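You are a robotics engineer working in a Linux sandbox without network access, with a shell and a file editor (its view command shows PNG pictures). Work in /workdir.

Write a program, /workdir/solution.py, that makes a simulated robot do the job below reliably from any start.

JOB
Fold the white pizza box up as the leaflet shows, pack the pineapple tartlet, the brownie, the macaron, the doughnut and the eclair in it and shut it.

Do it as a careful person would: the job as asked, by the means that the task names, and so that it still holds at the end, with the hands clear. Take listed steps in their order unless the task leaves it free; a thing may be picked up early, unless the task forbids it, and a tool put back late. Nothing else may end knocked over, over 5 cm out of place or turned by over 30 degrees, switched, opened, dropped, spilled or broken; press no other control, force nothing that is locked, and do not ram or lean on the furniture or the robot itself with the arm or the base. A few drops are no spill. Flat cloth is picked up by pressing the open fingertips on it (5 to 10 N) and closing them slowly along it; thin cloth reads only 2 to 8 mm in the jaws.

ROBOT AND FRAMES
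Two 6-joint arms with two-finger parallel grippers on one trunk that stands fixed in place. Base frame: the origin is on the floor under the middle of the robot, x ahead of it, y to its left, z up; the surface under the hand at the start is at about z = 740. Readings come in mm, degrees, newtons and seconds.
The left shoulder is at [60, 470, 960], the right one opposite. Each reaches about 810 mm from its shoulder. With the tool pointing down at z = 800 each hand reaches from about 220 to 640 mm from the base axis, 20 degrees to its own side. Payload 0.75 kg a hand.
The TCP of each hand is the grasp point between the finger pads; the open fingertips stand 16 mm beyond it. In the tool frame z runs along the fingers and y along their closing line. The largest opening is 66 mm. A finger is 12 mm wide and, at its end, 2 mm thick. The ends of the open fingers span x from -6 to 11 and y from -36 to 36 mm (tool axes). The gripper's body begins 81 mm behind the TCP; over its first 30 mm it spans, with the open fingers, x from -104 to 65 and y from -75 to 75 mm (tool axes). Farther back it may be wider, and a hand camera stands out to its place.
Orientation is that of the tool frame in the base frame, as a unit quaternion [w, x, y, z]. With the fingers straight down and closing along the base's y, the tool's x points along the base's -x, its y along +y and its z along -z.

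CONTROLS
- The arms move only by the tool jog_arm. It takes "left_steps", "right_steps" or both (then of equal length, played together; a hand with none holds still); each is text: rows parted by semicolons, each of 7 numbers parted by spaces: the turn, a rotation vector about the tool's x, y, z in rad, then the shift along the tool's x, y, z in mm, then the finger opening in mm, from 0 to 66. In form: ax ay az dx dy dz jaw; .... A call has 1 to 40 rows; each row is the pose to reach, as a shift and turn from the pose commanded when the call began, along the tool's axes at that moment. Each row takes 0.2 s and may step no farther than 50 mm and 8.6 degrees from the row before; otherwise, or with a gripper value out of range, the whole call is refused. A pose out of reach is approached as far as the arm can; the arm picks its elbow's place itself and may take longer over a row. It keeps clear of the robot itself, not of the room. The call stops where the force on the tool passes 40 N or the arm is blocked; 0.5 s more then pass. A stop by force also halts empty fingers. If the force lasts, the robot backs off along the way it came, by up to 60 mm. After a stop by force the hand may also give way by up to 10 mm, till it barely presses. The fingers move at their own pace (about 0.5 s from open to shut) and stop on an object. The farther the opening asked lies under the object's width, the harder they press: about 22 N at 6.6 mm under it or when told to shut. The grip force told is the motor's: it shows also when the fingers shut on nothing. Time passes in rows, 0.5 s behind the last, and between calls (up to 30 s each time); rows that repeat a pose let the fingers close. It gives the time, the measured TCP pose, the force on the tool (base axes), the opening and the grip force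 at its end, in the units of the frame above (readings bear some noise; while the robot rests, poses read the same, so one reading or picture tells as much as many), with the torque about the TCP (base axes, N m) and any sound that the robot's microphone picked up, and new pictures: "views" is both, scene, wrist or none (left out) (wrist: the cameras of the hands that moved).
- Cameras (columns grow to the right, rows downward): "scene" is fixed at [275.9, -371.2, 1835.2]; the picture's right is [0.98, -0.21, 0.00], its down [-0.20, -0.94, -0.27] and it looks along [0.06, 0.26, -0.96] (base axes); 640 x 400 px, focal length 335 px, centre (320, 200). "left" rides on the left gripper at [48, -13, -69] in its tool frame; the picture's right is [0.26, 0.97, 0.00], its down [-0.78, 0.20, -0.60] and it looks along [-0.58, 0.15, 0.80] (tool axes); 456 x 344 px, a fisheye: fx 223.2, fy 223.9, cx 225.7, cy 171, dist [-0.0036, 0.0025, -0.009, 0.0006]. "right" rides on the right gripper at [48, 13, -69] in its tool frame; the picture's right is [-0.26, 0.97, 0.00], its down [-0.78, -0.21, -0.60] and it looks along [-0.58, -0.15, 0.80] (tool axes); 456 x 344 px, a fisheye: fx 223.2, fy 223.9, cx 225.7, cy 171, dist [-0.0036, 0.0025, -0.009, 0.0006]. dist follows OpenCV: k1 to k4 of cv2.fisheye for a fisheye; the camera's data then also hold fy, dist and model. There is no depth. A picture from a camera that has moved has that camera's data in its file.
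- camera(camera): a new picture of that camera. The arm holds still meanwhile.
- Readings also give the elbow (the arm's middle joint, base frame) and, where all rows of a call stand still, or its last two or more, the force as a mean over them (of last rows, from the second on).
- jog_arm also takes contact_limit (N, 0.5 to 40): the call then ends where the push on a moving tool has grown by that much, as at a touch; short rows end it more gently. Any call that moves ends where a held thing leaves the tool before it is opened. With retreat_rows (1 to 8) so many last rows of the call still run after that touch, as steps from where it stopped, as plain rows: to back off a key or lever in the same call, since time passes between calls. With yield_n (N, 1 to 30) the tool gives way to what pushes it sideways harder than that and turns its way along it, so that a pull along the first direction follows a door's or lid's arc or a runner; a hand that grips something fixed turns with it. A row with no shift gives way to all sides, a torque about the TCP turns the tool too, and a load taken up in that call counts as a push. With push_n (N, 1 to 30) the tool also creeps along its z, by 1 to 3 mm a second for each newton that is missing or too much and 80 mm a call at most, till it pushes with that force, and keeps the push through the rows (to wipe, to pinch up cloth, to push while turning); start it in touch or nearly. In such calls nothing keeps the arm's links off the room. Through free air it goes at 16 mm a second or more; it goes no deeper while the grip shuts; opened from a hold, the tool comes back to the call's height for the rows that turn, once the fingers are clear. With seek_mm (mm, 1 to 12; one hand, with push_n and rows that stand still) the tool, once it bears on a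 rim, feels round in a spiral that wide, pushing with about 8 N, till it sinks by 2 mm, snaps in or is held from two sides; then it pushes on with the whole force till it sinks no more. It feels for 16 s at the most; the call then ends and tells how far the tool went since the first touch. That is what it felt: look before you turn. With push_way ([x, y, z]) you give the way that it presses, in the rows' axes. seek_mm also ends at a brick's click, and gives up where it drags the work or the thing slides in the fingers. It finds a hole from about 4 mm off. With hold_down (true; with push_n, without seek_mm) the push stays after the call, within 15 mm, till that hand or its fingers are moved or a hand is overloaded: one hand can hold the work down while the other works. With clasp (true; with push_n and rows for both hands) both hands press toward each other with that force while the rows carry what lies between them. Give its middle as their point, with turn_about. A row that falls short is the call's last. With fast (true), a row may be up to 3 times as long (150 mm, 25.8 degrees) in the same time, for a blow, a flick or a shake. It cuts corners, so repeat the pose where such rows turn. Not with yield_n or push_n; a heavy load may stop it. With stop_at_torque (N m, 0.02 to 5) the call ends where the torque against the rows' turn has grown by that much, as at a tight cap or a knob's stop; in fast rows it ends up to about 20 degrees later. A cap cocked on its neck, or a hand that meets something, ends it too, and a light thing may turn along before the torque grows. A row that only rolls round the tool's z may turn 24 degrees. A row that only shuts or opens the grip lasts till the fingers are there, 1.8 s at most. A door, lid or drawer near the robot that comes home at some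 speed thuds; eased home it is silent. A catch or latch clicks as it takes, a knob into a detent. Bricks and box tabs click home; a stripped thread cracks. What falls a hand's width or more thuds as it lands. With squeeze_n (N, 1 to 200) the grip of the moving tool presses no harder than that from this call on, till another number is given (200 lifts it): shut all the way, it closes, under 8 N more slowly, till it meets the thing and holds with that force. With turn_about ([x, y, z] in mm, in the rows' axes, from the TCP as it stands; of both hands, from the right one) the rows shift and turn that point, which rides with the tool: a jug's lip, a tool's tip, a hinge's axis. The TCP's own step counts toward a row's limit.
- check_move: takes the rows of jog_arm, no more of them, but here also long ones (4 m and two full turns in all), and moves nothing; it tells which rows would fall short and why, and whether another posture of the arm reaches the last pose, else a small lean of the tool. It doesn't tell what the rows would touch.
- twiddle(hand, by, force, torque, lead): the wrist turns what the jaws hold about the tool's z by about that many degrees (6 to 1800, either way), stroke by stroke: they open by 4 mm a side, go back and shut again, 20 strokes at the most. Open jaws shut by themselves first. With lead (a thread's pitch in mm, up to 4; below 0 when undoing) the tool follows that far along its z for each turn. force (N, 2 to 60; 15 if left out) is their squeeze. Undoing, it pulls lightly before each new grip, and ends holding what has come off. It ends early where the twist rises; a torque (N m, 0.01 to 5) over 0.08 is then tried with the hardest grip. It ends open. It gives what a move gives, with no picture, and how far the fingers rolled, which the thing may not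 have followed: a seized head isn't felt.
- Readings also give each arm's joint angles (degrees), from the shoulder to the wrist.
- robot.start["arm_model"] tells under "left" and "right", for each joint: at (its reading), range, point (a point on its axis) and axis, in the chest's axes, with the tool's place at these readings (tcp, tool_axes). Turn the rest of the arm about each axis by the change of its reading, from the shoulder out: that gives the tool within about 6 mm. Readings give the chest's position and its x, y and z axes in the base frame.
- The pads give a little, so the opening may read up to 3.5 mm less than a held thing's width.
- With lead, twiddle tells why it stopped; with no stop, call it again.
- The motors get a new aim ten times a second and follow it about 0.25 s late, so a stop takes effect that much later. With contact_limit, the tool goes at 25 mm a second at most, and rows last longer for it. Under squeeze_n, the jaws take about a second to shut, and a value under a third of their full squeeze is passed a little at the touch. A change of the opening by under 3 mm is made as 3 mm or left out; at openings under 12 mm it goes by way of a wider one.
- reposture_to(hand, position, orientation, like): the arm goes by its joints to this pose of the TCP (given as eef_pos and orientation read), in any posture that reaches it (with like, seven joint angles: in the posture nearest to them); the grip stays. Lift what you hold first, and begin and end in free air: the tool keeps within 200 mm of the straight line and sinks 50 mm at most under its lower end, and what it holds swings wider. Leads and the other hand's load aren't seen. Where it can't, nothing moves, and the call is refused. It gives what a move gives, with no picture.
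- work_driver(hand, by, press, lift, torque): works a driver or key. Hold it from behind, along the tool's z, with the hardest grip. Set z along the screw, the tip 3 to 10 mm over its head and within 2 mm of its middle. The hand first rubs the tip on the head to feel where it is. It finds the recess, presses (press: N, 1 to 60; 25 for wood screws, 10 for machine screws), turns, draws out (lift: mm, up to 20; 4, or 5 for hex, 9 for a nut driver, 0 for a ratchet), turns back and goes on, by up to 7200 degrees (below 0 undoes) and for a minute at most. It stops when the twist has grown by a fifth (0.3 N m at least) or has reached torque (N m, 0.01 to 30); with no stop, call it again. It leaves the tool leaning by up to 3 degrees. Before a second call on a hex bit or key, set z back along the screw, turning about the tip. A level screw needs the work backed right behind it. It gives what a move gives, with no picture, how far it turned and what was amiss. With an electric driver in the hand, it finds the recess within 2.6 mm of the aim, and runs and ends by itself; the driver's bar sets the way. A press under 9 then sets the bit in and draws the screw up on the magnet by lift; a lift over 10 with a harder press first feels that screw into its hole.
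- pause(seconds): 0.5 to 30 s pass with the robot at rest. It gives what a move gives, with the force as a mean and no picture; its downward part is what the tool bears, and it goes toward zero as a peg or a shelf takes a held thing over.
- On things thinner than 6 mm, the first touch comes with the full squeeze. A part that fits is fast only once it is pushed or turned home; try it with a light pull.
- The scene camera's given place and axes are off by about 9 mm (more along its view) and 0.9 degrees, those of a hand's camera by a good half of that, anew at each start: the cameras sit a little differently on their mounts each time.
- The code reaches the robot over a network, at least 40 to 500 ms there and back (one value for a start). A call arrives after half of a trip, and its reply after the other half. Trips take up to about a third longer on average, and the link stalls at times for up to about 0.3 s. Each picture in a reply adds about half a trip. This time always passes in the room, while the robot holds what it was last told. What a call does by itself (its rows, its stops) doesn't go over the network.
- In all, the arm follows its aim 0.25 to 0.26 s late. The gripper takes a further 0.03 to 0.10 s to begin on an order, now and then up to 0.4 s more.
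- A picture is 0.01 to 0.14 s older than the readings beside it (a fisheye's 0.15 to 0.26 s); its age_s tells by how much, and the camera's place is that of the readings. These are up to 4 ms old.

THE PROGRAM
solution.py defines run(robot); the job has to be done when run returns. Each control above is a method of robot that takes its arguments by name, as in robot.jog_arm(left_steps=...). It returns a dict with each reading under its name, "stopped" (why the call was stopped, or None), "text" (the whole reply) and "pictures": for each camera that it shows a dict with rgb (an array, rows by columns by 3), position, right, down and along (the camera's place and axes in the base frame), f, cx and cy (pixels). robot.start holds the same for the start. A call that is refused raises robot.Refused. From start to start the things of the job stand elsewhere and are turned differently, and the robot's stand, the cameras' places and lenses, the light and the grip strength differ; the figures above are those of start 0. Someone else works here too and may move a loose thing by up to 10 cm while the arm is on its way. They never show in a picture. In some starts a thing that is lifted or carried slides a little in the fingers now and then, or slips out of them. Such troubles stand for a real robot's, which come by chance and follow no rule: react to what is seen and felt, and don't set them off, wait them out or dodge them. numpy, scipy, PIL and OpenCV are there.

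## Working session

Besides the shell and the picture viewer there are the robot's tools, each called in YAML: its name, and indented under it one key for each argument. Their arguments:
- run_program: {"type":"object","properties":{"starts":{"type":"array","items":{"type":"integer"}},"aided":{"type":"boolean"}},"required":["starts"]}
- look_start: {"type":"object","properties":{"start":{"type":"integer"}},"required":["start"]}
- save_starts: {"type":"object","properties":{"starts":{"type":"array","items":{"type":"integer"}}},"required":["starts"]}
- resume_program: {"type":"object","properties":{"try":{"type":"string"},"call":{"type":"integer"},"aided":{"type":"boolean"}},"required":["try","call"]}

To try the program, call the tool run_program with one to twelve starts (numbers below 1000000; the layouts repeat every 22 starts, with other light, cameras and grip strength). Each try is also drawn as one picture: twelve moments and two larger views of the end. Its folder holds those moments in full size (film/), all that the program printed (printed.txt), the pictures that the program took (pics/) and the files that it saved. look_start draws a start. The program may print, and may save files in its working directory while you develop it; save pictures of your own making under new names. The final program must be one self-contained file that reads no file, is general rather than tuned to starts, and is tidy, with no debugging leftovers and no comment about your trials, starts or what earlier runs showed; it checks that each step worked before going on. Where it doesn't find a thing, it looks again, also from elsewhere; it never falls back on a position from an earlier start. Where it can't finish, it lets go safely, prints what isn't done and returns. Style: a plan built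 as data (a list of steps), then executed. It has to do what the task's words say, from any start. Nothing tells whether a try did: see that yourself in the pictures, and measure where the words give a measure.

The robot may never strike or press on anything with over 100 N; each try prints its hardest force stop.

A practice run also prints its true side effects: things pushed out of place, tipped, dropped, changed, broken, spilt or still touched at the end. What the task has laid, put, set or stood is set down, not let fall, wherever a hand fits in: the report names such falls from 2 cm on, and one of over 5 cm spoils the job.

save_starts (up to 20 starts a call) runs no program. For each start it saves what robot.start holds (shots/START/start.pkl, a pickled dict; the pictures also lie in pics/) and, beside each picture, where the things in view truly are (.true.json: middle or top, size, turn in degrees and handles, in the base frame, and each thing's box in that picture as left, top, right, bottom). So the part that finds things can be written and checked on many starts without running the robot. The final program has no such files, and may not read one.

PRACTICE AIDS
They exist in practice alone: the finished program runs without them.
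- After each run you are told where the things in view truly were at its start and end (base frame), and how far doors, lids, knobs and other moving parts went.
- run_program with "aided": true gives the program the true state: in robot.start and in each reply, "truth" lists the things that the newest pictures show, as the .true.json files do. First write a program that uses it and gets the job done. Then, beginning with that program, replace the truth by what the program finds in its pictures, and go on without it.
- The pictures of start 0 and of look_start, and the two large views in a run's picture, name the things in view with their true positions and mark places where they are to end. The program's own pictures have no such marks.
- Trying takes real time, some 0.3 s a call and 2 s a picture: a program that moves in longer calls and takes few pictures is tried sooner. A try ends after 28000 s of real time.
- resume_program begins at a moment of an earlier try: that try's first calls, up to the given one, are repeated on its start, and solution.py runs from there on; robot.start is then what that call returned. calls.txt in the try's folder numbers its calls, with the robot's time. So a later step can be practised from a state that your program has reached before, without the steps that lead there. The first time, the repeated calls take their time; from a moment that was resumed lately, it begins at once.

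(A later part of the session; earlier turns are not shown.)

run_program:
  starts: [22,25,26,42,46,53,54,55,56,57,58,59]
  aided: true

```text
start 22: the program ran to its end; ended at 902 s after 399 calls; force stops 1, the hardest at 42 N; side effects: none; picture: runs/083_start22/film.png
truly, at the start (base frame, mm): white pizza box middle [472.0, -190.0, 741.0], turned 179.0 degrees; pineapple tartlet middle [375.0, 373.0, 756.0], turned 167.0 degrees; white pizza box inside top [472.0, -192.0, 743.0], turned 179.0 degrees; brownie middle [474.0, 351.0, 755.0], turned 179.0 degrees; macaron middle [351.0, 295.0, 756.0], turned 167.0 degrees; doughnut middle [342.0, 216.0, 754.0], turned 167.0 degrees; eclair middle [446.0, 231.0, 755.0], turned 175.0 degrees; white pizza box right front ear middle [348.0, -55.0, 741.0], turned to -0.0 degrees (shut 90.0, open 0.0); baking tray middle [406.0, 286.0, 746.0], turned 167.0 degrees; white pizza box right side middle [345.0, -188.0, 741.0], turned to 0.0 degrees (shut 90.0, open 0.0); white pizza box wall top middle [476.0, -29.0, 741.0], turned to -0.0 degrees (shut 90.0, open 0.0); white pizza box inner wall middle [476.0, -1.0, 741.0], turned to 0.0 degrees (shut 90.0, open 0.0); white pizza box front wall middle [475.0, -58.0, 741.0], turned to -0.0 degrees (shut 90.0, open 0.0); white pizza box right back ear middle [343.0, -319.0, 741.0], turned to 0.0 degrees (shut 90.0, open 0.0); white pizza box left front ear middle [602.0, -60.0, 741.0], turned to -0.0 degrees (shut 90.0, open 0.0); white pizza box back wall middle [470.0, -322.0, 741.0], turned to -0.0 degrees (shut 90.0, open 0.0)
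truly, at the end (base frame, mm): white pizza box wall top middle [416.0, 111.0, 793.0], turned to 86.9 degrees (shut 90.0, open 0.0); baking tray middle [406.0, 286.0, 746.0], turned 167.0 degrees; white pizza box front wall middle [416.0, 114.0, 767.0], turned to 89.5 degrees (shut 90.0, open 0.0); white pizza box inner wall middle [416.0, 107.0, 768.0], turned to 92.2 degrees (shut 90.0, open 0.0); white pizza box back wall middle [415.0, -100.0, 767.0], turned to 89.2 degrees (shut 90.0, open 0.0); white pizza box lid middle [415.0, 2.0, 789.0], turned to 92.6 degrees (shut 90.0, open 0.0); white pizza box right side middle [315.0, 8.0, 767.0], turned to 91.2 degrees (shut 90.0, open 0.0); white pizza box left side middle [517.0, 7.0, 767.0], turned to 90.1 degrees (shut 90.0, open 0.0); leaflet middle [774.0, 164.0, 873.0], turned -79.0 degrees
truly, parts that move: white pizza box right front ear turns from 90 (shut) to 0 (open) degrees: -0 at the start, -72 to 172 on the way, 89.6 at the end; white pizza box right side turns from 90 (shut) to 0 (open) degrees: 0 at the start, 0 to 159.1 on the way, 91.2 at the end; white pizza box wall top turns from 90 (shut) to 0 (open) degrees: -0 at the start, -0 to 97.5 on the way, 86.9 at the end; white pizza box inner wall turns from 90 (shut) to 0 (open) degrees: 0 at the start, 0 to 99.3 on the way, 92.2 at the end; white pizza box front wall turns from 90 (shut) to 0 (open) degrees: -0 at the start, -0.2 to 90.5 on the way, 89.5 at the end; white pizza box right back ear turns from 90 (shut) to 0 (open) degrees: 0 at the start, -71.9 to 169.5 on the way, 89.6 at the end; white pizza box left front ear turns from 90 (shut) to 0 (open) degrees: -0 at the start, -70.1 to 171.7 on the way, 89.6 at the end; white pizza box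 back wall turns from 90 (shut) to 0 (open) degrees: -0 at the start, -0 to 90.5 on the way, 89.2 at the end
#213 Trouble with "fold the near wing of the lid": stopped in row 2 (right hand): the force on the tool passed its limit at 42 N (the readings are from aft
#399 The box is folded, packed and shut.
end t902 cpu25 26 steps

start 25: the program ran to its end; ended at 760 s after 331 calls; force stops 0; side effects: none; picture: runs/083_start25/film.png
truly, at the start (base frame, mm): white pizza box middle [420.0, -80.0, 741.0], turned -164.0 degrees; pineapple tartlet middle [509.0, 272.0, 756.0], turned 10.0 degrees; white pizza box inside top [421.0, -81.0, 743.0], turned -164.0 degrees; brownie middle [408.0, 254.0, 755.0], turned 22.0 degrees; macaron middle [500.0, 353.0, 756.0], turned 10.0 degrees; doughnut middle [478.0, 429.0, 754.0], turned 10.0 degrees; eclair middle [388.0, 375.0, 755.0], turned 18.0 degrees; white pizza box right front ear middle [262.0, 13.0, 741.0], turned to -0.0 degrees (shut 90.0, open 0.0); white pizza box front wall middle [384.0, 47.0, 741.0], turned to -0.0 degrees (shut 90.0, open 0.0); white pizza box wall top middle [376.0, 75.0, 741.0], turned to -0.0 degrees (shut 90.0, open 0.0); white pizza box inner wall middle [368.0, 102.0, 741.0], turned to 0.0 degrees (shut 90.0, open 0.0); white pizza box right side middle [298.0, -115.0, 741.0], turned to 0.0 degrees (shut 90.0, open 0.0); baking tray middle [445.0, 340.0, 746.0], turned 10.0 degrees; white pizza box left front ear middle [506.0, 82.0, 741.0], turned to -0.0 degrees (shut 90.0, open 0.0); white pizza box right back ear middle [334.0, -241.0, 741.0], turned to 0.0 degrees (shut 90.0, open 0.0); white pizza box left side middle [543.0, -45.0, 741.0],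 turned to 0.0 degrees (shut 90.0, open 0.0)
truly, at the end (base frame, mm): white pizza box inside top [412.0, 10.0, 743.0], turned 178.0 degrees; white pizza box wall top middle [416.0, 115.0, 793.0], turned to 82.4 degrees (shut 90.0, open 0.0); white pizza box front wall middle [416.0, 118.0, 767.0], turned to 89.5 degrees (shut 90.0, open 0.0); white pizza box inner wall middle [416.0, 111.0, 768.0], turned to 96.7 degrees (shut 90.0, open 0.0); baking tray middle [445.0, 340.0, 746.0], turned 10.0 degrees; white pizza box back wall middle [408.0, -95.0, 767.0], turned to 90.0 degrees (shut 90.0, open 0.0); white pizza box lid middle [412.0, 6.0, 789.0], turned to 91.8 degrees (shut 90.0, open 0.0); white pizza box right lid wing middle [317.0, 13.0, 769.0], turned to 94.3 degrees (shut 90.0, open 0.0); white pizza box right side middle [311.0, 15.0, 767.0], turned to 90.3 degrees (shut 90.0, open 0.0); white pizza box left side middle [514.0, 7.0, 767.0], turned to 89.5 degrees (shut 90.0, open 0.0); leaflet middle [723.0, 223.0, 873.0], turned -97.0 degrees
truly, parts that move: white pizza box right front ear turns from 90 (shut) to 0 (open) degrees: -0 at the start, -70.5 to 169.4 on the way, 89.6 at the end; white pizza box front wall turns from 90 (shut) to 0 (open) degrees: -0 at the start, -0.2 to 90.4 on the way, 89.5 at the end; white pizza box wall top turns from 90 (shut) to 0 (open) degrees: -0 at the start, -0 to 97.4 on the way, 82.4 at the end; white pizza box inner wall turns from 90 (shut) to 0 (open) degrees: 0 at the start, 0 to 99.2 on the way, 96.7 at the end; white pizza box right side turns from 90 (shut) to 0 (open) degrees: 0 at the start, 0 to 158.6 on the way, 90.3 at the end; white pizza box left front ear turns from 90 (shut) to 0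 (open) degrees: -0 at the start, -53.7 to 172 on the way, 89.6 at the end; white pizza box right back ear turns from 90 (shut) to 0 (open) degrees: 0 at the start, -70.4 to 168.7 on the way, 89.7 at the end; white pizza box left side turns from 90 (shut) to 0 (open) degrees: 0 at the start, 0 to 153.9 on the way, 89.5 at the end
#331 The box is folded, packed and shut.
end t760 cpu23 26 steps

start 26: the program ran to its end; ended at 937 s after 405 calls; force stops 0; side effects: none; picture: runs/083_start26/film.png
truly, at the start (base frame, mm): white pizza box middle [383.0, -135.0, 741.0], turned 151.0 degrees; pineapple tartlet middle [483.0, 260.0, 756.0], turned 17.0 degrees; white pizza box inside top [382.0, -137.0, 743.0], turned 151.0 degrees; brownie middle [386.0, 230.0, 755.0], turned 29.0 degrees; macaron middle [465.0, 339.0, 756.0], turned 17.0 degrees; doughnut middle [434.0, 412.0, 754.0], turned 17.0 degrees; eclair middle [351.0, 348.0, 755.0], turned 25.0 degrees; white pizza box right front ear middle [336.0, 42.0, 741.0], turned to 0.0 degrees (shut 90.0, open 0.0); white pizza box front wall middle [447.0, -20.0, 741.0], turned to -0.0 degrees (shut 90.0, open 0.0); white pizza box right side middle [272.0, -73.0, 741.0], turned to 0.0 degrees (shut 90.0, open 0.0); white pizza box wall top middle [461.0, 5.0, 741.0], turned to -0.0 degrees (shut 90.0, open 0.0); white pizza box inner wall middle [475.0, 30.0, 741.0], turned to 0.0 degrees (shut 90.0, open 0.0); baking tray middle [413.0, 320.0, 746.0], turned 17.0 degrees; white pizza box left front ear middle [558.0, -82.0, 741.0], turned to -0.0 degrees (shut 90.0, open 0.0); white pizza box left side middle [494.0, -197.0, 741.0], turned to 0.0 degrees (shut 90.0, open 0.0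); white pizza box right back ear middle [208.0, -189.0, 741.0], turned to 0.0 degrees (shut 90.0, open 0.0)
truly, at the end (base frame, mm): white pizza box inside top [413.0, 11.0, 743.0], turned 180.0 degrees; white pizza box wall top middle [413.0, 116.0, 793.0], turned to 82.0 degrees (shut 90.0, open 0.0); white pizza box front wall middle [413.0, 119.0, 767.0], turned to 89.5 degrees (shut 90.0, open 0.0); white pizza box inner wall middle [413.0, 112.0, 768.0], turned to 97.1 degrees (shut 90.0, open 0.0); baking tray middle [413.0, 320.0, 746.0], turned 17.0 degrees; white pizza box back wall middle [413.0, -94.0, 767.0], turned to 89.8 degrees (shut 90.0, open 0.0); white pizza box lid middle [413.0, 7.0, 789.0], turned to 92.1 degrees (shut 90.0, open 0.0); white pizza box right side middle [312.0, 12.0, 767.0], turned to 91.3 degrees (shut 90.0, open 0.0); white pizza box left side middle [514.0, 12.0, 767.0], turned to 91.2 degrees (shut 90.0, open 0.0); leaflet middle [737.0, 129.0, 873.0], turned -88.0 degrees
truly, parts that move: white pizza box right front ear turns from 90 (shut) to 0 (open) degrees: 0 at the start, -74.1 to 170.9 on the way, 89.6 at the end; white pizza box front wall turns from 90 (shut) to 0 (open) degrees: -0 at the start, -0.2 to 90.4 on the way, 89.5 at the end; white pizza box right side turns from 90 (shut) to 0 (open) degrees: 0 at the start, 0 to 159.7 on the way, 91.3 at the end; white pizza box wall top turns from 90 (shut) to 0 (open) degrees: -0 at the start, -0 to 97.3 on the way, 82 at the end; white pizza box inner wall turns from 90 (shut) to 0 (open) degrees: 0 at the start, 0 to 99.4 on the way, 97.1 at the end; white pizza box left front ear turns from 90 (shut) to 0 (open) degrees: -0 at the start, -76.1 to 170.4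 on the way, 89.6 at the end; white pizza box left side turns from 90 (shut) to 0 (open) degrees: 0 at the start, 0 to 160.4 on the way, 91.2 at the end; white pizza box right back ear turns from 90 (shut) to 0 (open) degrees: 0 at the start, -74 to 167.7 on the way, 89.6 at the end
#405 The box is folded, packed and shut.
end t937 cpu26 26 steps

start 42: the program ran to its end; ended at 799 s after 340 calls; force stops 1, the hardest at 40 N; side effects: none; picture: runs/083_start42/film.png
truly, at the start (base frame, mm): white pizza box middle [435.0, -40.0, 741.0], turned -163.0 degrees; pineapple tartlet middle [374.0, 287.0, 756.0], turned -103.0 degrees; white pizza box inside top [435.0, -41.0, 743.0], turned -163.0 degrees; brownie middle [396.0, 387.0, 755.0], turned -91.0 degrees; macaron middle [451.0, 264.0, 756.0], turned -103.0 degrees; doughnut middle [530.0, 254.0, 754.0], turned -103.0 degrees; eclair middle [515.0, 358.0, 755.0], turned -95.0 degrees; white pizza box right front ear middle [275.0, 51.0, 741.0], turned to -0.0 degrees (shut 90.0, open 0.0); white pizza box right side middle [313.0, -76.0, 741.0], turned to 0.0 degrees (shut 90.0, open 0.0); white pizza box front wall middle [397.0, 87.0, 741.0], turned to -0.0 degrees (shut 90.0, open 0.0); white pizza box wall top middle [389.0, 115.0, 741.0], turned to -0.0 degrees (shut 90.0, open 0.0); white pizza box inner wall middle [380.0, 142.0, 741.0], turned to 0.0 degrees (shut 90.0, open 0.0); baking tray middle [461.0, 319.0, 746.0], turned -103.0 degrees; white pizza box right back ear middle [351.0, -202.0, 741.0], turned to 0.0 degrees (shut 90.0, open 0.0); white pizza box left front ear middle [519.0, 124.0, 741.0], turned to -0.0 degrees (shut 90.0, open 0.0); white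 pizza box back wall middle [473.0, -166.0, 741.0], turned to -0.0 degrees (shut 90.0, open 0.0)
truly, at the end (base frame, mm): white pizza box inside top [417.0, 8.0, 743.0], turned 178.0 degrees; white pizza box wall top middle [421.0, 113.0, 793.0], turned to 82.1 degrees (shut 90.0, open 0.0); white pizza box front wall middle [421.0, 116.0, 767.0], turned to 89.5 degrees (shut 90.0, open 0.0); white pizza box inner wall middle [420.0, 109.0, 768.0], turned to 97.0 degrees (shut 90.0, open 0.0); baking tray middle [461.0, 319.0, 746.0], turned -103.0 degrees; white pizza box back wall middle [414.0, -97.0, 767.0], turned to 90.3 degrees (shut 90.0, open 0.0); white pizza box lid middle [417.0, 5.0, 789.0], turned to 91.5 degrees (shut 90.0, open 0.0); white pizza box right lid wing middle [322.0, 11.0, 769.0], turned to 94.1 degrees (shut 90.0, open 0.0); white pizza box right side middle [317.0, 13.0, 767.0], turned to 91.2 degrees (shut 90.0, open 0.0); white pizza box left side middle [519.0, 7.0, 767.0], turned to 90.3 degrees (shut 90.0, open 0.0); leaflet middle [784.0, 200.0, 873.0], turned -71.0 degrees
truly, parts that move: white pizza box right front ear turns from 90 (shut) to 0 (open) degrees: -0 at the start, -70.9 to 171.3 on the way, 89.6 at the end; white pizza box right side turns from 90 (shut) to 0 (open) degrees: 0 at the start, 0 to 158.7 on the way, 91.2 at the end; white pizza box front wall turns from 90 (shut) to 0 (open) degrees: -0 at the start, -0.2 to 90.5 on the way, 89.5 at the end; white pizza box wall top turns from 90 (shut) to 0 (open) degrees: -0 at the start, -0 to 97.5 on the way, 82.1 at the end; white pizza box inner wall turns from 90 (shut) to 0 (open) degrees: 0 at the start, 0 to 99.3 on the way, 97 at the end; white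 pizza box right back ear turns from 90 (shut) to 0 (open) degrees: 0 at the start, -70.8 to 168.7 on the way, 90 at the end; white pizza box left front ear turns from 90 (shut) to 0 (open) degrees: -0 at the start, -71.5 to 167.1 on the way, 89.6 at the end; white pizza box back wall turns from 90 (shut) to 0 (open) degrees: -0 at the start, -0 to 90.5 on the way, 90.3 at the end
#32 Trouble with "fold up the far side wall": stopped in row 6 (right hand): the force on the tool passed its limit at 40 N (the readings are from after t
#340 The box is folded, packed and shut.
end t799 cpu22 26 steps

start 46: the program ran to its end; ended at 795 s after 344 calls; force stops 0; side effects: none; picture: runs/083_start46/film.png
truly, at the start (base frame, mm): white pizza box middle [441.0, -81.0, 741.0], turned 174.0 degrees; pineapple tartlet middle [539.0, 340.0, 756.0], turned 68.0 degrees; white pizza box inside top [441.0, -83.0, 743.0], turned 174.0 degrees; brownie middle [500.0, 246.0, 755.0], turned 80.0 degrees; macaron middle [466.0, 376.0, 756.0], turned 68.0 degrees; doughnut middle [390.0, 399.0, 754.0], turned 68.0 degrees; eclair middle [387.0, 294.0, 755.0], turned 76.0 degrees; white pizza box right front ear middle [328.0, 63.0, 741.0], turned to -0.0 degrees (shut 90.0, open 0.0); white pizza box right side middle [315.0, -69.0, 741.0], turned to 0.0 degrees (shut 90.0, open 0.0); white pizza box front wall middle [454.0, 50.0, 741.0], turned to -0.0 degrees (shut 90.0, open 0.0); white pizza box wall top middle [457.0, 79.0, 741.0], turned to -0.0 degrees (shut 90.0, open 0.0); baking tray middle [448.0, 323.0, 746.0], turned 68.0 degrees; white pizza box inner wall middle [460.0, 107.0, 741.0], turned to 0.0 degrees (shut 90.0, open 0.0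); white pizza box right back ear middle [302.0, -200.0, 741.0], turned to 0.0 degrees (shut 90.0, open 0.0); white pizza box back wall middle [428.0, -213.0, 741.0], turned to -0.0 degrees (shut 90.0, open 0.0); white pizza box left front ear middle [580.0, 38.0, 741.0], turned to -0.0 degrees (shut 90.0, open 0.0)
truly, at the end (base frame, mm): eclair middle [387.0, 294.0, 755.0], turned 76.0 degrees; white pizza box wall top middle [414.0, 117.0, 793.0], turned to 83.7 degrees (shut 90.0, open 0.0); white pizza box front wall middle [414.0, 120.0, 767.0], turned to 89.5 degrees (shut 90.0, open 0.0); white pizza box inner wall middle [414.0, 113.0, 768.0], turned to 95.5 degrees (shut 90.0, open 0.0); baking tray middle [448.0, 323.0, 746.0], turned 68.0 degrees; white pizza box back wall middle [414.0, -93.0, 767.0], turned to 90.4 degrees (shut 90.0, open 0.0); white pizza box lid middle [414.0, 9.0, 789.0], turned to 91.4 degrees (shut 90.0, open 0.0); white pizza box right side middle [313.0, 14.0, 767.0], turned to 91.2 degrees (shut 90.0, open 0.0); white pizza box left side middle [515.0, 13.0, 767.0], turned to 91.0 degrees (shut 90.0, open 0.0); leaflet middle [747.0, 197.0, 873.0], turned -91.0 degrees
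truly, parts that move: white pizza box right front ear turns from 90 (shut) to 0 (open) degrees: -0 at the start, -74.4 to 169.7 on the way, 89.6 at the end; white pizza box right side turns from 90 (shut) to 0 (open) degrees: 0 at the start, 0 to 159.8 on the way, 91.2 at the end; white pizza box front wall turns from 90 (shut) to 0 (open) degrees: -0 at the start, -0.2 to 90.3 on the way, 89.5 at the end; white pizza box wall top turns from 90 (shut) to 0 (open) degrees: -0 at the start, -0 to 97.8 on the way, 83.7 at the end; white pizza box inner wall turns from 90 (shut) to 0 (open) degrees: 0 at the start, 0 to 99 on the way, 95.5 at the end; white pizza box right back ear turns from 90 (shut) to 0 (open) degrees: 0 at the start, -74.4 to 170.3 on the way, 90 at the end; white pizza box back wall turns from 90 (shut) to 0 (open) degrees: -0 at the start, -0 to 90.5 on the way, 90.4 at the end; white pizza box left front ear turns from 90 (shut) to 0 (open) degrees: -0 at the start, -73 to 170.9 on the way, 89.6 at the end
#344 The box is folded, packed and shut.
end t795 cpu24 26 steps

start 53: the program ran to its end; ended at 756 s after 329 calls; force stops 0; side effects: none; picture: runs/083_start53/film.png
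truly, at the start (base frame, mm): white pizza box middle [496.0, -24.0, 741.0], turned -173.0 degrees; pineapple tartlet middle [490.0, 360.0, 756.0], turned 89.0 degrees; white pizza box inside top [496.0, -26.0, 743.0], turned -173.0 degrees; brownie middle [489.0, 258.0, 755.0], turned 101.0 degrees; macaron middle [409.0, 367.0, 756.0], turned 89.0 degrees; doughnut middle [330.0, 359.0, 754.0], turned 89.0 degrees; eclair middle [366.0, 261.0, 755.0], turned 97.0 degrees; baking tray middle [411.0, 311.0, 746.0], turned 89.0 degrees; white pizza box right side middle [370.0, -41.0, 741.0], turned to 0.0 degrees (shut 90.0, open 0.0); white pizza box right front ear middle [353.0, 91.0, 741.0], turned to -0.0 degrees (shut 90.0, open 0.0); white pizza box right back ear middle [387.0, -171.0, 741.0], turned to 0.0 degrees (shut 90.0, open 0.0); white pizza box inner wall middle [472.0, 164.0, 741.0], turned to 0.0 degrees (shut 90.0, open 0.0); white pizza box front wall middle [479.0, 107.0, 741.0], turned to -0.0 degrees (shut 90.0, open 0.0); white pizza box wall top middle [475.0, 135.0, 741.0], turned to -0.0 degrees (shut 90.0, open 0.0); white pizza box back wall middle [513.0, -156.0, 741.0], turned to -0.0 degrees (shut 90.0, open 0.0); white pizza box right lid wing middle [414.0, -300.0, 741.0], turned to 0.0 degrees (shut 90.0, open 0.0)
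truly, at the end (base frame, mm): white pizza box inside top [424.0, 9.0, 743.0], turned 178.0 degrees; white pizza box wall top middle [427.0, 114.0, 793.0], turned to 80.9 degrees (shut 90.0, open 0.0); white pizza box front wall middle [427.0, 117.0, 767.0], turned to 89.5 degrees (shut 90.0, open 0.0); white pizza box inner wall middle [427.0, 110.0, 769.0], turned to 98.2 degrees (shut 90.0, open 0.0); baking tray middle [411.0, 311.0, 746.0], turned 89.0 degrees; white pizza box back wall middle [421.0, -97.0, 767.0], turned to 89.4 degrees (shut 90.0, open 0.0); white pizza box lid middle [424.0, 5.0, 789.0], turned to 92.5 degrees (shut 90.0, open 0.0); white pizza box right lid wing middle [328.0, 10.0, 769.0], turned to 93.8 degrees (shut 90.0, open 0.0); white pizza box right side middle [323.0, 13.0, 767.0], turned to 91.2 degrees (shut 90.0, open 0.0); white pizza box left side middle [526.0, 7.0, 767.0], turned to 89.8 degrees (shut 90.0, open 0.0); leaflet middle [782.0, 196.0, 873.0], turned -77.0 degrees
truly, parts that move: white pizza box right side turns from 90 (shut) to 0 (open) degrees: 0 at the start, 0 to 159.4 on the way, 91.2 at the end; white pizza box right front ear turns from 90 (shut) to 0 (open) degrees: -0 at the start, -73.1 to 172 on the way, 89.6 at the end; white pizza box right back ear turns from 90 (shut) to 0 (open) degrees: 0 at the start, -73 to 171.6 on the way, 91 at the end; white pizza box inner wall turns from 90 (shut) to 0 (open) degrees: 0 at the start, 0 to 100.7 on the way, 98.2 at the end; white pizza box front wall turns from 90 (shut) to 0 (open) degrees: -0 at the start, -0.2 to 90.5 on the way, 89.5 at the end; white pizza box wall top turns from 90 (shut) to 0 (open) degrees: -0 at the start, -0 to 98.3 on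 the way, 80.9 at the end; white pizza box back wall turns from 90 (shut) to 0 (open) degrees: -0 at the start, -0 to 90.5 on the way, 89.4 at the end; white pizza box right lid wing turns from 90 (shut) to 0 (open) degrees: 0 at the start, 0 to 172 on the way, 93.8 at the end
#329 The box is folded, packed and shut.
end t756 cpu25 26 steps

start 54: the program ran to its end; ended at 776 s after 326 calls; force stops 0; side effects: none; picture: runs/083_start54/film.png
truly, at the start (base frame, mm): white pizza box middle [426.0, -47.0, 741.0], turned 176.0 degrees; pineapple tartlet middle [353.0, 271.0, 756.0], turned -76.0 degrees; white pizza box inside top [426.0, -49.0, 743.0], turned 176.0 degrees; brownie middle [329.0, 370.0, 755.0], turned -64.0 degrees; macaron middle [433.0, 284.0, 756.0], turned -76.0 degrees; doughnut middle [508.0, 310.0, 754.0], turned -76.0 degrees; eclair middle [449.0, 397.0, 755.0], turned -68.0 degrees; white pizza box right side middle [299.0, -37.0, 741.0], turned to 0.0 degrees (shut 90.0, open 0.0); white pizza box right front ear middle [310.0, 95.0, 741.0], turned to -0.0 degrees (shut 90.0, open 0.0); white pizza box front wall middle [436.0, 85.0, 741.0], turned to -0.0 degrees (shut 90.0, open 0.0); white pizza box wall top middle [439.0, 113.0, 741.0], turned to -0.0 degrees (shut 90.0, open 0.0); white pizza box right back ear middle [289.0, -169.0, 741.0], turned to 0.0 degrees (shut 90.0, open 0.0); white pizza box inner wall middle [441.0, 142.0, 741.0], turned to 0.0 degrees (shut 90.0, open 0.0); baking tray middle [417.0, 338.0, 746.0], turned -76.0 degrees; white pizza box back wall middle [416.0, -179.0, 741.0], turned to -0.0 degrees (shut 90.0, open 0.0); white pizza box left side middle [553.0,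 -57.0, 741.0], turned to 0.0 degrees (shut 90.0, open 0.0)
truly, at the end (base frame, mm): white pizza box inside top [413.0, 5.0, 743.0], turned 178.0 degrees; white pizza box wall top middle [416.0, 110.0, 793.0], turned to 81.5 degrees (shut 90.0, open 0.0); white pizza box front wall middle [416.0, 113.0, 767.0], turned to 89.5 degrees (shut 90.0, open 0.0); white pizza box inner wall middle [416.0, 106.0, 768.0], turned to 97.6 degrees (shut 90.0, open 0.0); white pizza box lid flap middle [416.0, 102.0, 765.0], turned to 88.2 degrees (shut 90.0, open 0.0); baking tray middle [417.0, 338.0, 746.0], turned -76.0 degrees; white pizza box back wall middle [409.0, -100.0, 767.0], turned to 89.8 degrees (shut 90.0, open 0.0); white pizza box lid middle [413.0, 1.0, 789.0], turned to 92.0 degrees (shut 90.0, open 0.0); white pizza box right lid wing middle [317.0, 7.0, 769.0], turned to 94.1 degrees (shut 90.0, open 0.0); white pizza box right side middle [312.0, 9.0, 767.0], turned to 90.8 degrees (shut 90.0, open 0.0); white pizza box left side middle [514.0, 3.0, 767.0], turned to 91.2 degrees (shut 90.0, open 0.0); leaflet middle [708.0, 260.0, 873.0], turned -86.0 degrees
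truly, parts that move: white pizza box right side turns from 90 (shut) to 0 (open) degrees: 0 at the start, 0 to 154.3 on the way, 90.8 at the end; white pizza box right front ear turns from 90 (shut) to 0 (open) degrees: -0 at the start, -55.9 to 172 on the way, 89.6 at the end; white pizza box front wall turns from 90 (shut) to 0 (open) degrees: -0 at the start, -0.1 to 90.2 on the way, 89.5 at the end; white pizza box wall top turns from 90 (shut) to 0 (open) degrees: -0 at the start, -0 to 98 on the way, 81.5 at the end; white pizza box right back ear turns from 90 (shut) to 0 (open) degrees: 0 at the start, -55.9 to 168.7 on the way, 90 at the end; white pizza box inner wall turns from 90 (shut) to 0 (open) degrees: 0 at the start, -1.5 to 99.3 on the way, 97.6 at the end; white pizza box back wall turns from 90 (shut) to 0 (open) degrees: -0 at the start, -0 to 90.5 on the way, 89.8 at the end; white pizza box left side turns from 90 (shut) to 0 (open) degrees: 0 at the start, 0 to 160.9 on the way, 91.2 at the end
#326 The box is folded, packed and shut.
end t776 cpu22 26 steps

start 55: the program ran to its end; ended at 904 s after 343 calls; force stops 1, the hardest at 40 N; side effects: none; picture: runs/083_start55/film.png
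truly, at the start (base frame, mm): white pizza box middle [420.0, -24.0, 741.0], turned -175.0 degrees; pineapple tartlet middle [354.0, 276.0, 756.0], turned -95.0 degrees; white pizza box inside top [420.0, -26.0, 743.0], turned -175.0 degrees; brownie middle [363.0, 378.0, 755.0], turned -83.0 degrees; macaron middle [434.0, 263.0, 756.0], turned -95.0 degrees; doughnut middle [513.0, 264.0, 754.0], turned -95.0 degrees; eclair middle [485.0, 365.0, 755.0], turned -87.0 degrees; white pizza box right side middle [293.0, -35.0, 741.0], turned to 0.0 degrees (shut 90.0, open 0.0); baking tray middle [436.0, 319.0, 746.0], turned -95.0 degrees; white pizza box right front ear middle [282.0, 97.0, 741.0], turned to -0.0 degrees (shut 90.0, open 0.0); white pizza box right back ear middle [304.0, -166.0, 741.0], turned to 0.0 degrees (shut 90.0, open 0.0); white pizza box front wall middle [408.0, 108.0, 741.0], turned to -0.0 degrees (shut 90.0, open 0.0); white pizza box back wall middle [431.0, -156.0, 741.0], turned to -0.0 degrees (shut 90.0, open 0.0); white pizza box wall top middle [406.0, 137.0, 741.0], turned to -0.0 degrees (shut 90.0, open 0.0); white pizza box left side middle [546.0, -13.0, 741.0], turned to 0.0 degrees (shut 90.0, open 0.0); white pizza box inner wall middle [403.0, 165.0, 741.0], turned to 0.0 degrees (shut 90.0, open 0.0)
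truly, at the end (base frame, mm): white pizza box wall top middle [414.0, 113.0, 793.0], turned to 84.8 degrees (shut 90.0, open 0.0); white pizza box front wall middle [414.0, 117.0, 767.0], turned to 89.5 degrees (shut 90.0, open 0.0); white pizza box inner wall middle [414.0, 109.0, 768.0], turned to 94.4 degrees (shut 90.0, open 0.0); baking tray middle [436.0, 319.0, 746.0], turned -95.0 degrees; white pizza box back wall middle [408.0, -97.0, 767.0], turned to 89.8 degrees (shut 90.0, open 0.0); white pizza box lid middle [411.0, 5.0, 789.0], turned to 92.1 degrees (shut 90.0, open 0.0); white pizza box right side middle [310.0, 13.0, 767.0], turned to 91.2 degrees (shut 90.0, open 0.0); white pizza box left side middle [512.0, 7.0, 767.0], turned to 91.0 degrees (shut 90.0, open 0.0); leaflet middle [707.0, 218.0, 873.0], turned -88.0 degrees
truly, parts that move: white pizza box right side turns from 90 (shut) to 0 (open) degrees: 0 at the start, 0 to 160.4 on the way, 91.2 at the end; white pizza box right front ear turns from 90 (shut) to 0 (open) degrees: -0 at the start, -76.3 to 170.1 on the way, 89.6 at the end; white pizza box right back ear turns from 90 (shut) to 0 (open) degrees: 0 at the start, -76.3 to 169.7 on the way, 89.6 at the end; white pizza box front wall turns from 90 (shut) to 0 (open) degrees: -0 at the start, -0.1 to 90.2 on the way, 89.5 at the end; white pizza box back wall turns from 90 (shut) to 0 (open) degrees: -0 at the start, -0 to 90.5 on the way, 89.8 at the end; white pizza box wall top turns from 90 (shut) to 0 (open) degrees: -0 at the start, -0 to 97.8 on the way, 84.8 at the end; white pizza box left side turns from 90 (shut) to 0 (open) degrees: 0 at the start, 0 to 159.1 on the way, 91 at the end; white pizza box inner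 wall turns from 90 (shut) to 0 (open) degrees: 0 at the start, 0 to 99.2 on the way, 94.4 at the end
#172 Trouble with "fold the near wing of the lid": stopped in row 3 (right hand): the force on the tool passed its limit at 40 N (the readings are from aft
#343 The box is folded, packed and shut.
end t902 cpu23 26 steps

start 56: the program ran to its end; ended at 867 s after 341 calls; force stops 0; side effects: none; picture: runs/083_start56/film.png
truly, at the start (base frame, mm): white pizza box middle [364.0, -58.0, 741.0], turned -167.0 degrees; pineapple tartlet middle [326.0, 397.0, 756.0], turned -166.0 degrees; white pizza box inside top [364.0, -60.0, 743.0], turned -167.0 degrees; brownie middle [425.0, 421.0, 755.0], turned -154.0 degrees; macaron middle [339.0, 317.0, 756.0], turned -166.0 degrees; doughnut middle [366.0, 242.0, 754.0], turned -166.0 degrees; eclair middle [452.0, 301.0, 755.0], turned -158.0 degrees; white pizza box front wall middle [334.0, 71.0, 741.0], turned to -0.0 degrees (shut 90.0, open 0.0); white pizza box right front ear middle [211.0, 42.0, 741.0], turned to -0.0 degrees (shut 90.0, open 0.0); white pizza box wall top middle [328.0, 99.0, 741.0], turned to -0.0 degrees (shut 90.0, open 0.0); white pizza box inner wall middle [322.0, 126.0, 741.0], turned to 0.0 degrees (shut 90.0, open 0.0); white pizza box right side middle [240.0, -87.0, 741.0], turned to 0.0 degrees (shut 90.0, open 0.0); white pizza box left front ear middle [458.0, 99.0, 741.0], turned to -0.0 degrees (shut 90.0, open 0.0); white pizza box left side middle [488.0, -30.0, 741.0], turned to 0.0 degrees (shut 90.0, open 0.0); white pizza box back wall middle [394.0, -187.0, 741.0], turned to -0.0 degrees (shut 90.0, open 0.0); white pizza box right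 back ear middle [270.0, -215.0, 741.0], turned to 0.0 degrees (shut 90.0, open 0.0)
truly, at the end (base frame, mm): white pizza box wall top middle [416.0, 115.0, 793.0], turned to 84.1 degrees (shut 90.0, open 0.0); white pizza box front wall middle [416.0, 119.0, 767.0], turned to 89.5 degrees (shut 90.0, open 0.0); white pizza box inner wall middle [415.0, 111.0, 768.0], turned to 95.1 degrees (shut 90.0, open 0.0); baking tray middle [393.0, 333.0, 746.0], turned -166.0 degrees; white pizza box back wall middle [410.0, -95.0, 767.0], turned to 90.1 degrees (shut 90.0, open 0.0); white pizza box lid middle [413.0, 7.0, 789.0], turned to 91.8 degrees (shut 90.0, open 0.0); white pizza box right side middle [311.0, 15.0, 767.0], turned to 90.2 degrees (shut 90.0, open 0.0); white pizza box left side middle [514.0, 9.0, 767.0], turned to 90.9 degrees (shut 90.0, open 0.0); leaflet middle [726.0, 159.0, 873.0], turned -76.0 degrees
truly, parts that move: white pizza box front wall turns from 90 (shut) to 0 (open) degrees: -0 at the start, -0.2 to 90.2 on the way, 89.5 at the end; white pizza box right front ear turns from 90 (shut) to 0 (open) degrees: -0 at the start, -74.5 to 171.1 on the way, 89.6 at the end; white pizza box wall top turns from 90 (shut) to 0 (open) degrees: -0 at the start, -0 to 97.7 on the way, 84.1 at the end; white pizza box inner wall turns from 90 (shut) to 0 (open) degrees: 0 at the start, 0 to 99.3 on the way, 95.1 at the end; white pizza box right side turns from 90 (shut) to 0 (open) degrees: 0 at the start, 0 to 159.9 on the way, 90.2 at the end; white pizza box left front ear turns from 90 (shut) to 0 (open) degrees: -0 at the start, -69.2 to 171 on the way, 89.6 at the end; white pizza box left side turns from 90 (shut) to 0 (open)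 degrees: 0 at the start, 0 to 158.4 on the way, 90.9 at the end; white pizza box back wall turns from 90 (shut) to 0 (open) degrees: -0 at the start, -0 to 90.5 on the way, 90.1 at the end
#341 The box is folded, packed and shut.
end t866 cpu22 26 steps

start 57: the program ran to its end; ended at 812 s after 348 calls; force stops 0; side effects: none; picture: runs/083_start57/film.png
truly, at the start (base frame, mm): white pizza box middle [428.0, -79.0, 741.0], turned 163.0 degrees; pineapple tartlet middle [416.0, 412.0, 756.0], turned 165.0 degrees; white pizza box inside top [428.0, -80.0, 743.0], turned 163.0 degrees; brownie middle [514.0, 385.0, 755.0], turned 177.0 degrees; macaron middle [388.0, 336.0, 756.0], turned 165.0 degrees; doughnut middle [375.0, 257.0, 754.0], turned 165.0 degrees; eclair middle [479.0, 267.0, 755.0], turned 173.0 degrees; white pizza box right side middle [307.0, -41.0, 741.0], turned to 0.0 degrees (shut 90.0, open 0.0); white pizza box right front ear middle [346.0, 85.0, 741.0], turned to -0.0 degrees (shut 90.0, open 0.0); white pizza box front wall middle [467.0, 48.0, 741.0], turned to -0.0 degrees (shut 90.0, open 0.0); white pizza box right back ear middle [268.0, -167.0, 741.0], turned to 0.0 degrees (shut 90.0, open 0.0); white pizza box wall top middle [476.0, 75.0, 741.0], turned to -0.0 degrees (shut 90.0, open 0.0); white pizza box inner wall middle [484.0, 102.0, 741.0], turned to 0.0 degrees (shut 90.0, open 0.0); white pizza box back wall middle [389.0, -205.0, 741.0], turned to -0.0 degrees (shut 90.0, open 0.0); baking tray middle [443.0, 324.0, 746.0], turned 165.0 degrees; white pizza box left side middle [550.0, -116.0, 741.0], turned to 0.0 degrees (shut 90.0, open 0.0)
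truly, at the end (base frame, mm): white pizza box inside top [415.0, 10.0, 743.0], turned 179.0 degrees; white pizza box wall top middle [417.0, 116.0, 793.0], turned to 84.4 degrees (shut 90.0, open 0.0); white pizza box front wall middle [417.0, 119.0, 767.0], turned to 89.5 degrees (shut 90.0, open 0.0); white pizza box inner wall middle [417.0, 112.0, 768.0], turned to 94.8 degrees (shut 90.0, open 0.0); baking tray middle [443.0, 324.0, 746.0], turned 165.0 degrees; white pizza box back wall middle [412.0, -94.0, 767.0], turned to 90.3 degrees (shut 90.0, open 0.0); white pizza box lid middle [414.0, 8.0, 789.0], turned to 91.5 degrees (shut 90.0, open 0.0); white pizza box right lid wing middle [319.0, 13.0, 769.0], turned to 94.2 degrees (shut 90.0, open 0.0); white pizza box right side middle [314.0, 15.0, 767.0], turned to 91.1 degrees (shut 90.0, open 0.0); white pizza box left side middle [516.0, 10.0, 767.0], turned to 89.4 degrees (shut 90.0, open 0.0); leaflet middle [734.0, 263.0, 873.0], turned -77.0 degrees
truly, parts that move: white pizza box right side turns from 90 (shut) to 0 (open) degrees: 0 at the start, 0 to 159.6 on the way, 91.1 at the end; white pizza box right front ear turns from 90 (shut) to 0 (open) degrees: -0 at the start, -73.8 to 169.2 on the way, 89.6 at the end; white pizza box front wall turns from 90 (shut) to 0 (open) degrees: -0 at the start, -0.1 to 90.3 on the way, 89.5 at the end; white pizza box right back ear turns from 90 (shut) to 0 (open) degrees: 0 at the start, -73.7 to 169.2 on the way, 89.9 at the end; white pizza box wall top turns from 90 (shut) to 0 (open) degrees: -0 at the start, -0 to 97.8 on the way, 84.4 at the end; white pizza box inner wall turns from 90 (shut) to 0 (open) degrees: 0 at the start, -1.5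 to 99.2 on the way, 94.8 at the end; white pizza box back wall turns from 90 (shut) to 0 (open) degrees: -0 at the start, -0 to 90.5 on the way, 90.3 at the end; white pizza box left side turns from 90 (shut) to 0 (open) degrees: 0 at the start, 0 to 157.6 on the way, 89.4 at the end
#348 The box is folded, packed and shut.
end t811 cpu23 26 steps

start 58: the program ran to its end; ended at 943 s after 362 calls; force stops 1, the hardest at 40 N; side effects: none; picture: runs/083_start58/film.png
truly, at the start (base frame, mm): white pizza box middle [362.0, -108.0, 741.0], turned 179.0 degrees; pineapple tartlet middle [432.0, 231.0, 756.0], turned -4.0 degrees; white pizza box inside top [362.0, -110.0, 743.0], turned 179.0 degrees; brownie middle [330.0, 238.0, 755.0], turned 8.0 degrees; macaron middle [444.0, 312.0, 756.0], turned -4.0 degrees; doughnut middle [441.0, 391.0, 754.0], turned -4.0 degrees; eclair middle [341.0, 361.0, 755.0], turned 4.0 degrees; baking tray middle [388.0, 312.0, 746.0], turned -4.0 degrees; white pizza box right front ear middle [238.0, 28.0, 741.0], turned to -0.0 degrees (shut 90.0, open 0.0); white pizza box front wall middle [365.0, 24.0, 741.0], turned to -0.0 degrees (shut 90.0, open 0.0); white pizza box wall top middle [366.0, 53.0, 741.0], turned to -0.0 degrees (shut 90.0, open 0.0); white pizza box inner wall middle [367.0, 82.0, 741.0], turned to 0.0 degrees (shut 90.0, open 0.0); white pizza box right side middle [235.0, -105.0, 741.0], turned to 0.0 degrees (shut 90.0, open 0.0); white pizza box left front ear middle [492.0, 21.0, 741.0], turned to -0.0 degrees (shut 90.0, open 0.0); white pizza box left side middle [489.0, -111.0, 741.0], turned to 0.0 degrees (shut 90.0, open 0.0); white pizza box right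 back ear middle [232.0, -236.0, 741.0], turned to 0.0 degrees (shut 90.0, open 0.0)
truly, at the end (base frame, mm): white pizza box wall top middle [416.0, 116.0, 793.0], turned to 82.9 degrees (shut 90.0, open 0.0); white pizza box front wall middle [416.0, 119.0, 767.0], turned to 89.5 degrees (shut 90.0, open 0.0); white pizza box inner wall middle [416.0, 112.0, 768.0], turned to 96.2 degrees (shut 90.0, open 0.0); baking tray middle [388.0, 312.0, 746.0], turned -4.0 degrees; white pizza box back wall middle [410.0, -94.0, 767.0], turned to 90.0 degrees (shut 90.0, open 0.0); white pizza box lid middle [413.0, 7.0, 789.0], turned to 91.9 degrees (shut 90.0, open 0.0); white pizza box right side middle [312.0, 15.0, 767.0], turned to 91.3 degrees (shut 90.0, open 0.0); white pizza box left side middle [514.0, 9.0, 767.0], turned to 90.5 degrees (shut 90.0, open 0.0); leaflet middle [710.0, 214.0, 873.0], turned -85.0 degrees
truly, parts that move: white pizza box right front ear turns from 90 (shut) to 0 (open) degrees: -0 at the start, -75.9 to 169.9 on the way, 89.6 at the end; white pizza box front wall turns from 90 (shut) to 0 (open) degrees: -0 at the start, -0.2 to 89.9 on the way, 89.5 at the end; white pizza box wall top turns from 90 (shut) to 0 (open) degrees: -0 at the start, -0 to 97.6 on the way, 82.9 at the end; white pizza box inner wall turns from 90 (shut) to 0 (open) degrees: 0 at the start, 0 to 99.5 on the way, 96.2 at the end; white pizza box right side turns from 90 (shut) to 0 (open) degrees: 0 at the start, 0 to 160.3 on the way, 91.3 at the end; white pizza box left front ear turns from 90 (shut) to 0 (open) degrees: -0 at the start, -70.4 to 168 on the way, 89.6 at the end; white pizza box left side turns from 90 (shut) to 0 (open) degrees: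 0 at the start, 0 to 158.7 on the way, 90.5 at the end; white pizza box right back ear turns from 90 (shut) to 0 (open) degrees: 0 at the start, -75.8 to 169.5 on the way, 89.6 at the end
#183 Trouble with "fold the near wing of the lid": stopped in row 5 (right hand): the force on the tool passed its limit at 40 N (the readings are from aft
#362 The box is folded, packed and shut.
end t942 cpu23 26 steps

start 59: the program ran to its end; ended at 822 s after 343 calls; force stops 0; side effects: none; picture: runs/083_start59/film.png
truly, at the start (base frame, mm): white pizza box middle [451.0, -61.0, 741.0], turned 169.0 degrees; pineapple tartlet middle [485.0, 241.0, 756.0], turned 14.0 degrees; white pizza box inside top [451.0, -62.0, 743.0], turned 169.0 degrees; brownie middle [386.0, 216.0, 755.0], turned 26.0 degrees; macaron middle [471.0, 321.0, 756.0], turned 14.0 degrees; doughnut middle [443.0, 395.0, 754.0], turned 14.0 degrees; eclair middle [357.0, 335.0, 755.0], turned 22.0 degrees; white pizza box right side middle [326.0, -36.0, 741.0], turned to 0.0 degrees (shut 90.0, open 0.0); white pizza box right front ear middle [352.0, 94.0, 741.0], turned to -0.0 degrees (shut 90.0, open 0.0); white pizza box right back ear middle [301.0, -165.0, 741.0], turned to 0.0 degrees (shut 90.0, open 0.0); white pizza box front wall middle [477.0, 69.0, 741.0], turned to -0.0 degrees (shut 90.0, open 0.0); white pizza box wall top middle [482.0, 97.0, 741.0], turned to -0.0 degrees (shut 90.0, open 0.0); white pizza box inner wall middle [488.0, 125.0, 741.0], turned to 0.0 degrees (shut 90.0, open 0.0); baking tray middle [417.0, 304.0, 746.0], turned 14.0 degrees; white pizza box back wall middle [425.0, -190.0, 741.0], turned to -0.0 degrees (shut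 90.0, open 0.0); white pizza box left side middle [576.0, -86.0, 741.0], turned to 0.0 degrees (shut 90.0, open 0.0)
truly, at the end (base frame, mm): white pizza box inside top [411.0, 12.0, 743.0], turned 180.0 degrees; white pizza box wall top middle [412.0, 118.0, 793.0], turned to 84.5 degrees (shut 90.0, open 0.0); white pizza box front wall middle [412.0, 121.0, 767.0], turned to 89.5 degrees (shut 90.0, open 0.0); white pizza box inner wall middle [412.0, 114.0, 768.0], turned to 94.7 degrees (shut 90.0, open 0.0); baking tray middle [417.0, 304.0, 746.0], turned 14.0 degrees; white pizza box back wall middle [410.0, -92.0, 767.0], turned to 90.5 degrees (shut 90.0, open 0.0); white pizza box lid middle [411.0, 9.0, 789.0], turned to 91.4 degrees (shut 90.0, open 0.0); white pizza box right lid wing middle [316.0, 13.0, 769.0], turned to 94.1 degrees (shut 90.0, open 0.0); white pizza box right side middle [310.0, 15.0, 767.0], turned to 91.2 degrees (shut 90.0, open 0.0); white pizza box left side middle [513.0, 13.0, 767.0], turned to 90.0 degrees (shut 90.0, open 0.0); leaflet middle [734.0, 143.0, 873.0], turned -90.0 degrees
truly, parts that move: white pizza box right side turns from 90 (shut) to 0 (open) degrees: 0 at the start, 0 to 159.2 on the way, 91.2 at the end; white pizza box right front ear turns from 90 (shut) to 0 (open) degrees: -0 at the start, -72.3 to 169.9 on the way, 89.6 at the end; white pizza box right back ear turns from 90 (shut) to 0 (open) degrees: 0 at the start, -72.3 to 169.7 on the way, 90 at the end; white pizza box front wall turns from 90 (shut) to 0 (open) degrees: -0 at the start, -0.1 to 90.5 on the way, 89.5 at the end; white pizza box wall top turns from 90 (shut) to 0 (open) degrees: -0 at the start, -0 to 97.8 on the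 way, 84.5 at the end; white pizza box inner wall turns from 90 (shut) to 0 (open) degrees: 0 at the start, 0 to 99.2 on the way, 94.7 at the end; white pizza box back wall turns from 90 (shut) to 0 (open) degrees: -0 at the start, -0 to 90.5 on the way, 90.5 at the end; white pizza box left side turns from 90 (shut) to 0 (open) degrees: 0 at the start, 0 to 158.7 on the way, 90 at the end
#343 The box is folded, packed and shut.
end t821 cpu22 26 steps
```

```bash
cd /workdir
awk '/STEP find the pastries/,/STEP shut/' runs/083_start46/log.txt | grep "glance\|STEP\|FAILED\|PRINT" | cut -c1-190
```

```text
== STEP find the pastries at call 263
  glance 266 find_pastries:1828 pin 0.83 e0,-1 | bro 0.86 e1,-2 0d | mac 0.96 e1,-1 | dou 0.76 e-3,-3 | ecl 0.93 e1,-2 1d
== STEP pack the pineapple tartlet at call 266
  glance 268 confirm:1801 pin 0.81 e1,-1 | mac 0.70 e4,1
  glance 270 confirm:1801 pin 0.74 e3,-1
  glance 277 confirm:1801 pin 0.80 e-1,1 in
== STEP pack the brownie at call 277
  glance 279 confirm:1801 bro 0.87 e1,-2 -1d | (ecl 0.62)
  glance 281 confirm:1801 bro 0.74 e2,-1 -3d | (ecl 0.63)
  glance 288 confirm:1801 pin 0.70 e-1,1 in | ecl 0.61 e-18,-284 66d in
== FAILED pack the brownie
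== STEP pack the brownie at call 288
  glance 290 find_pastries:1828 (bro 0.56) | (ecl 0.95)
  glance 292 find_pastries:1828 (pin 0.36) | bro 0.79 e0,2 -5d in | (ecl 0.62)
== STEP pack the macaron at call 292
  glance 294 confirm:1801 mac 0.92 e2,-1 | dou 0.57 e-2,-3
  glance 296 confirm:1801 mac 0.85 e2,-2
  glance 303 confirm:1801 bro 0.74 e-1,5 -5d in | mac 0.91 e1,-1 in | (ecl 0.61)
== STEP pack the doughnut at call 303
  glance 305 confirm:1801 dou 0.82 e1,-2
  glance 307 confirm:1801 dou 0.64 e1,-1
  glance 314 confirm:1801 
== FAILED pack the doughnut
== STEP pack the doughnut at call 314
  glance 316 find_pastries:1828 (pin 0.37) | bro 0.77 e-1,1 -4d in | mac 0.91 e0,-1 in | dou 0.63 e-2,-4 in | (ecl 0.65)
== STEP pack the eclair at call 316
== STEP look over the packed box at call 316
  glance 320 look_over:1946 pin 0.83 e-1,0 in | bro 0.84 e-2,-2 -1d in | dou 0.77 e-3,-2 in | (ecl 0.55)
  glance 322 confirm:1801 bro 0.75 e-1,4 -5d in | mac 0.91 e0,-1 in | (ecl 0.62)
  glance 324 confirm:1801 pin 0.72 e-1,2 in | (dou 0.29) | ecl 0.60 e-21,-281 50d in
== STEP shut the lid at call 324
```

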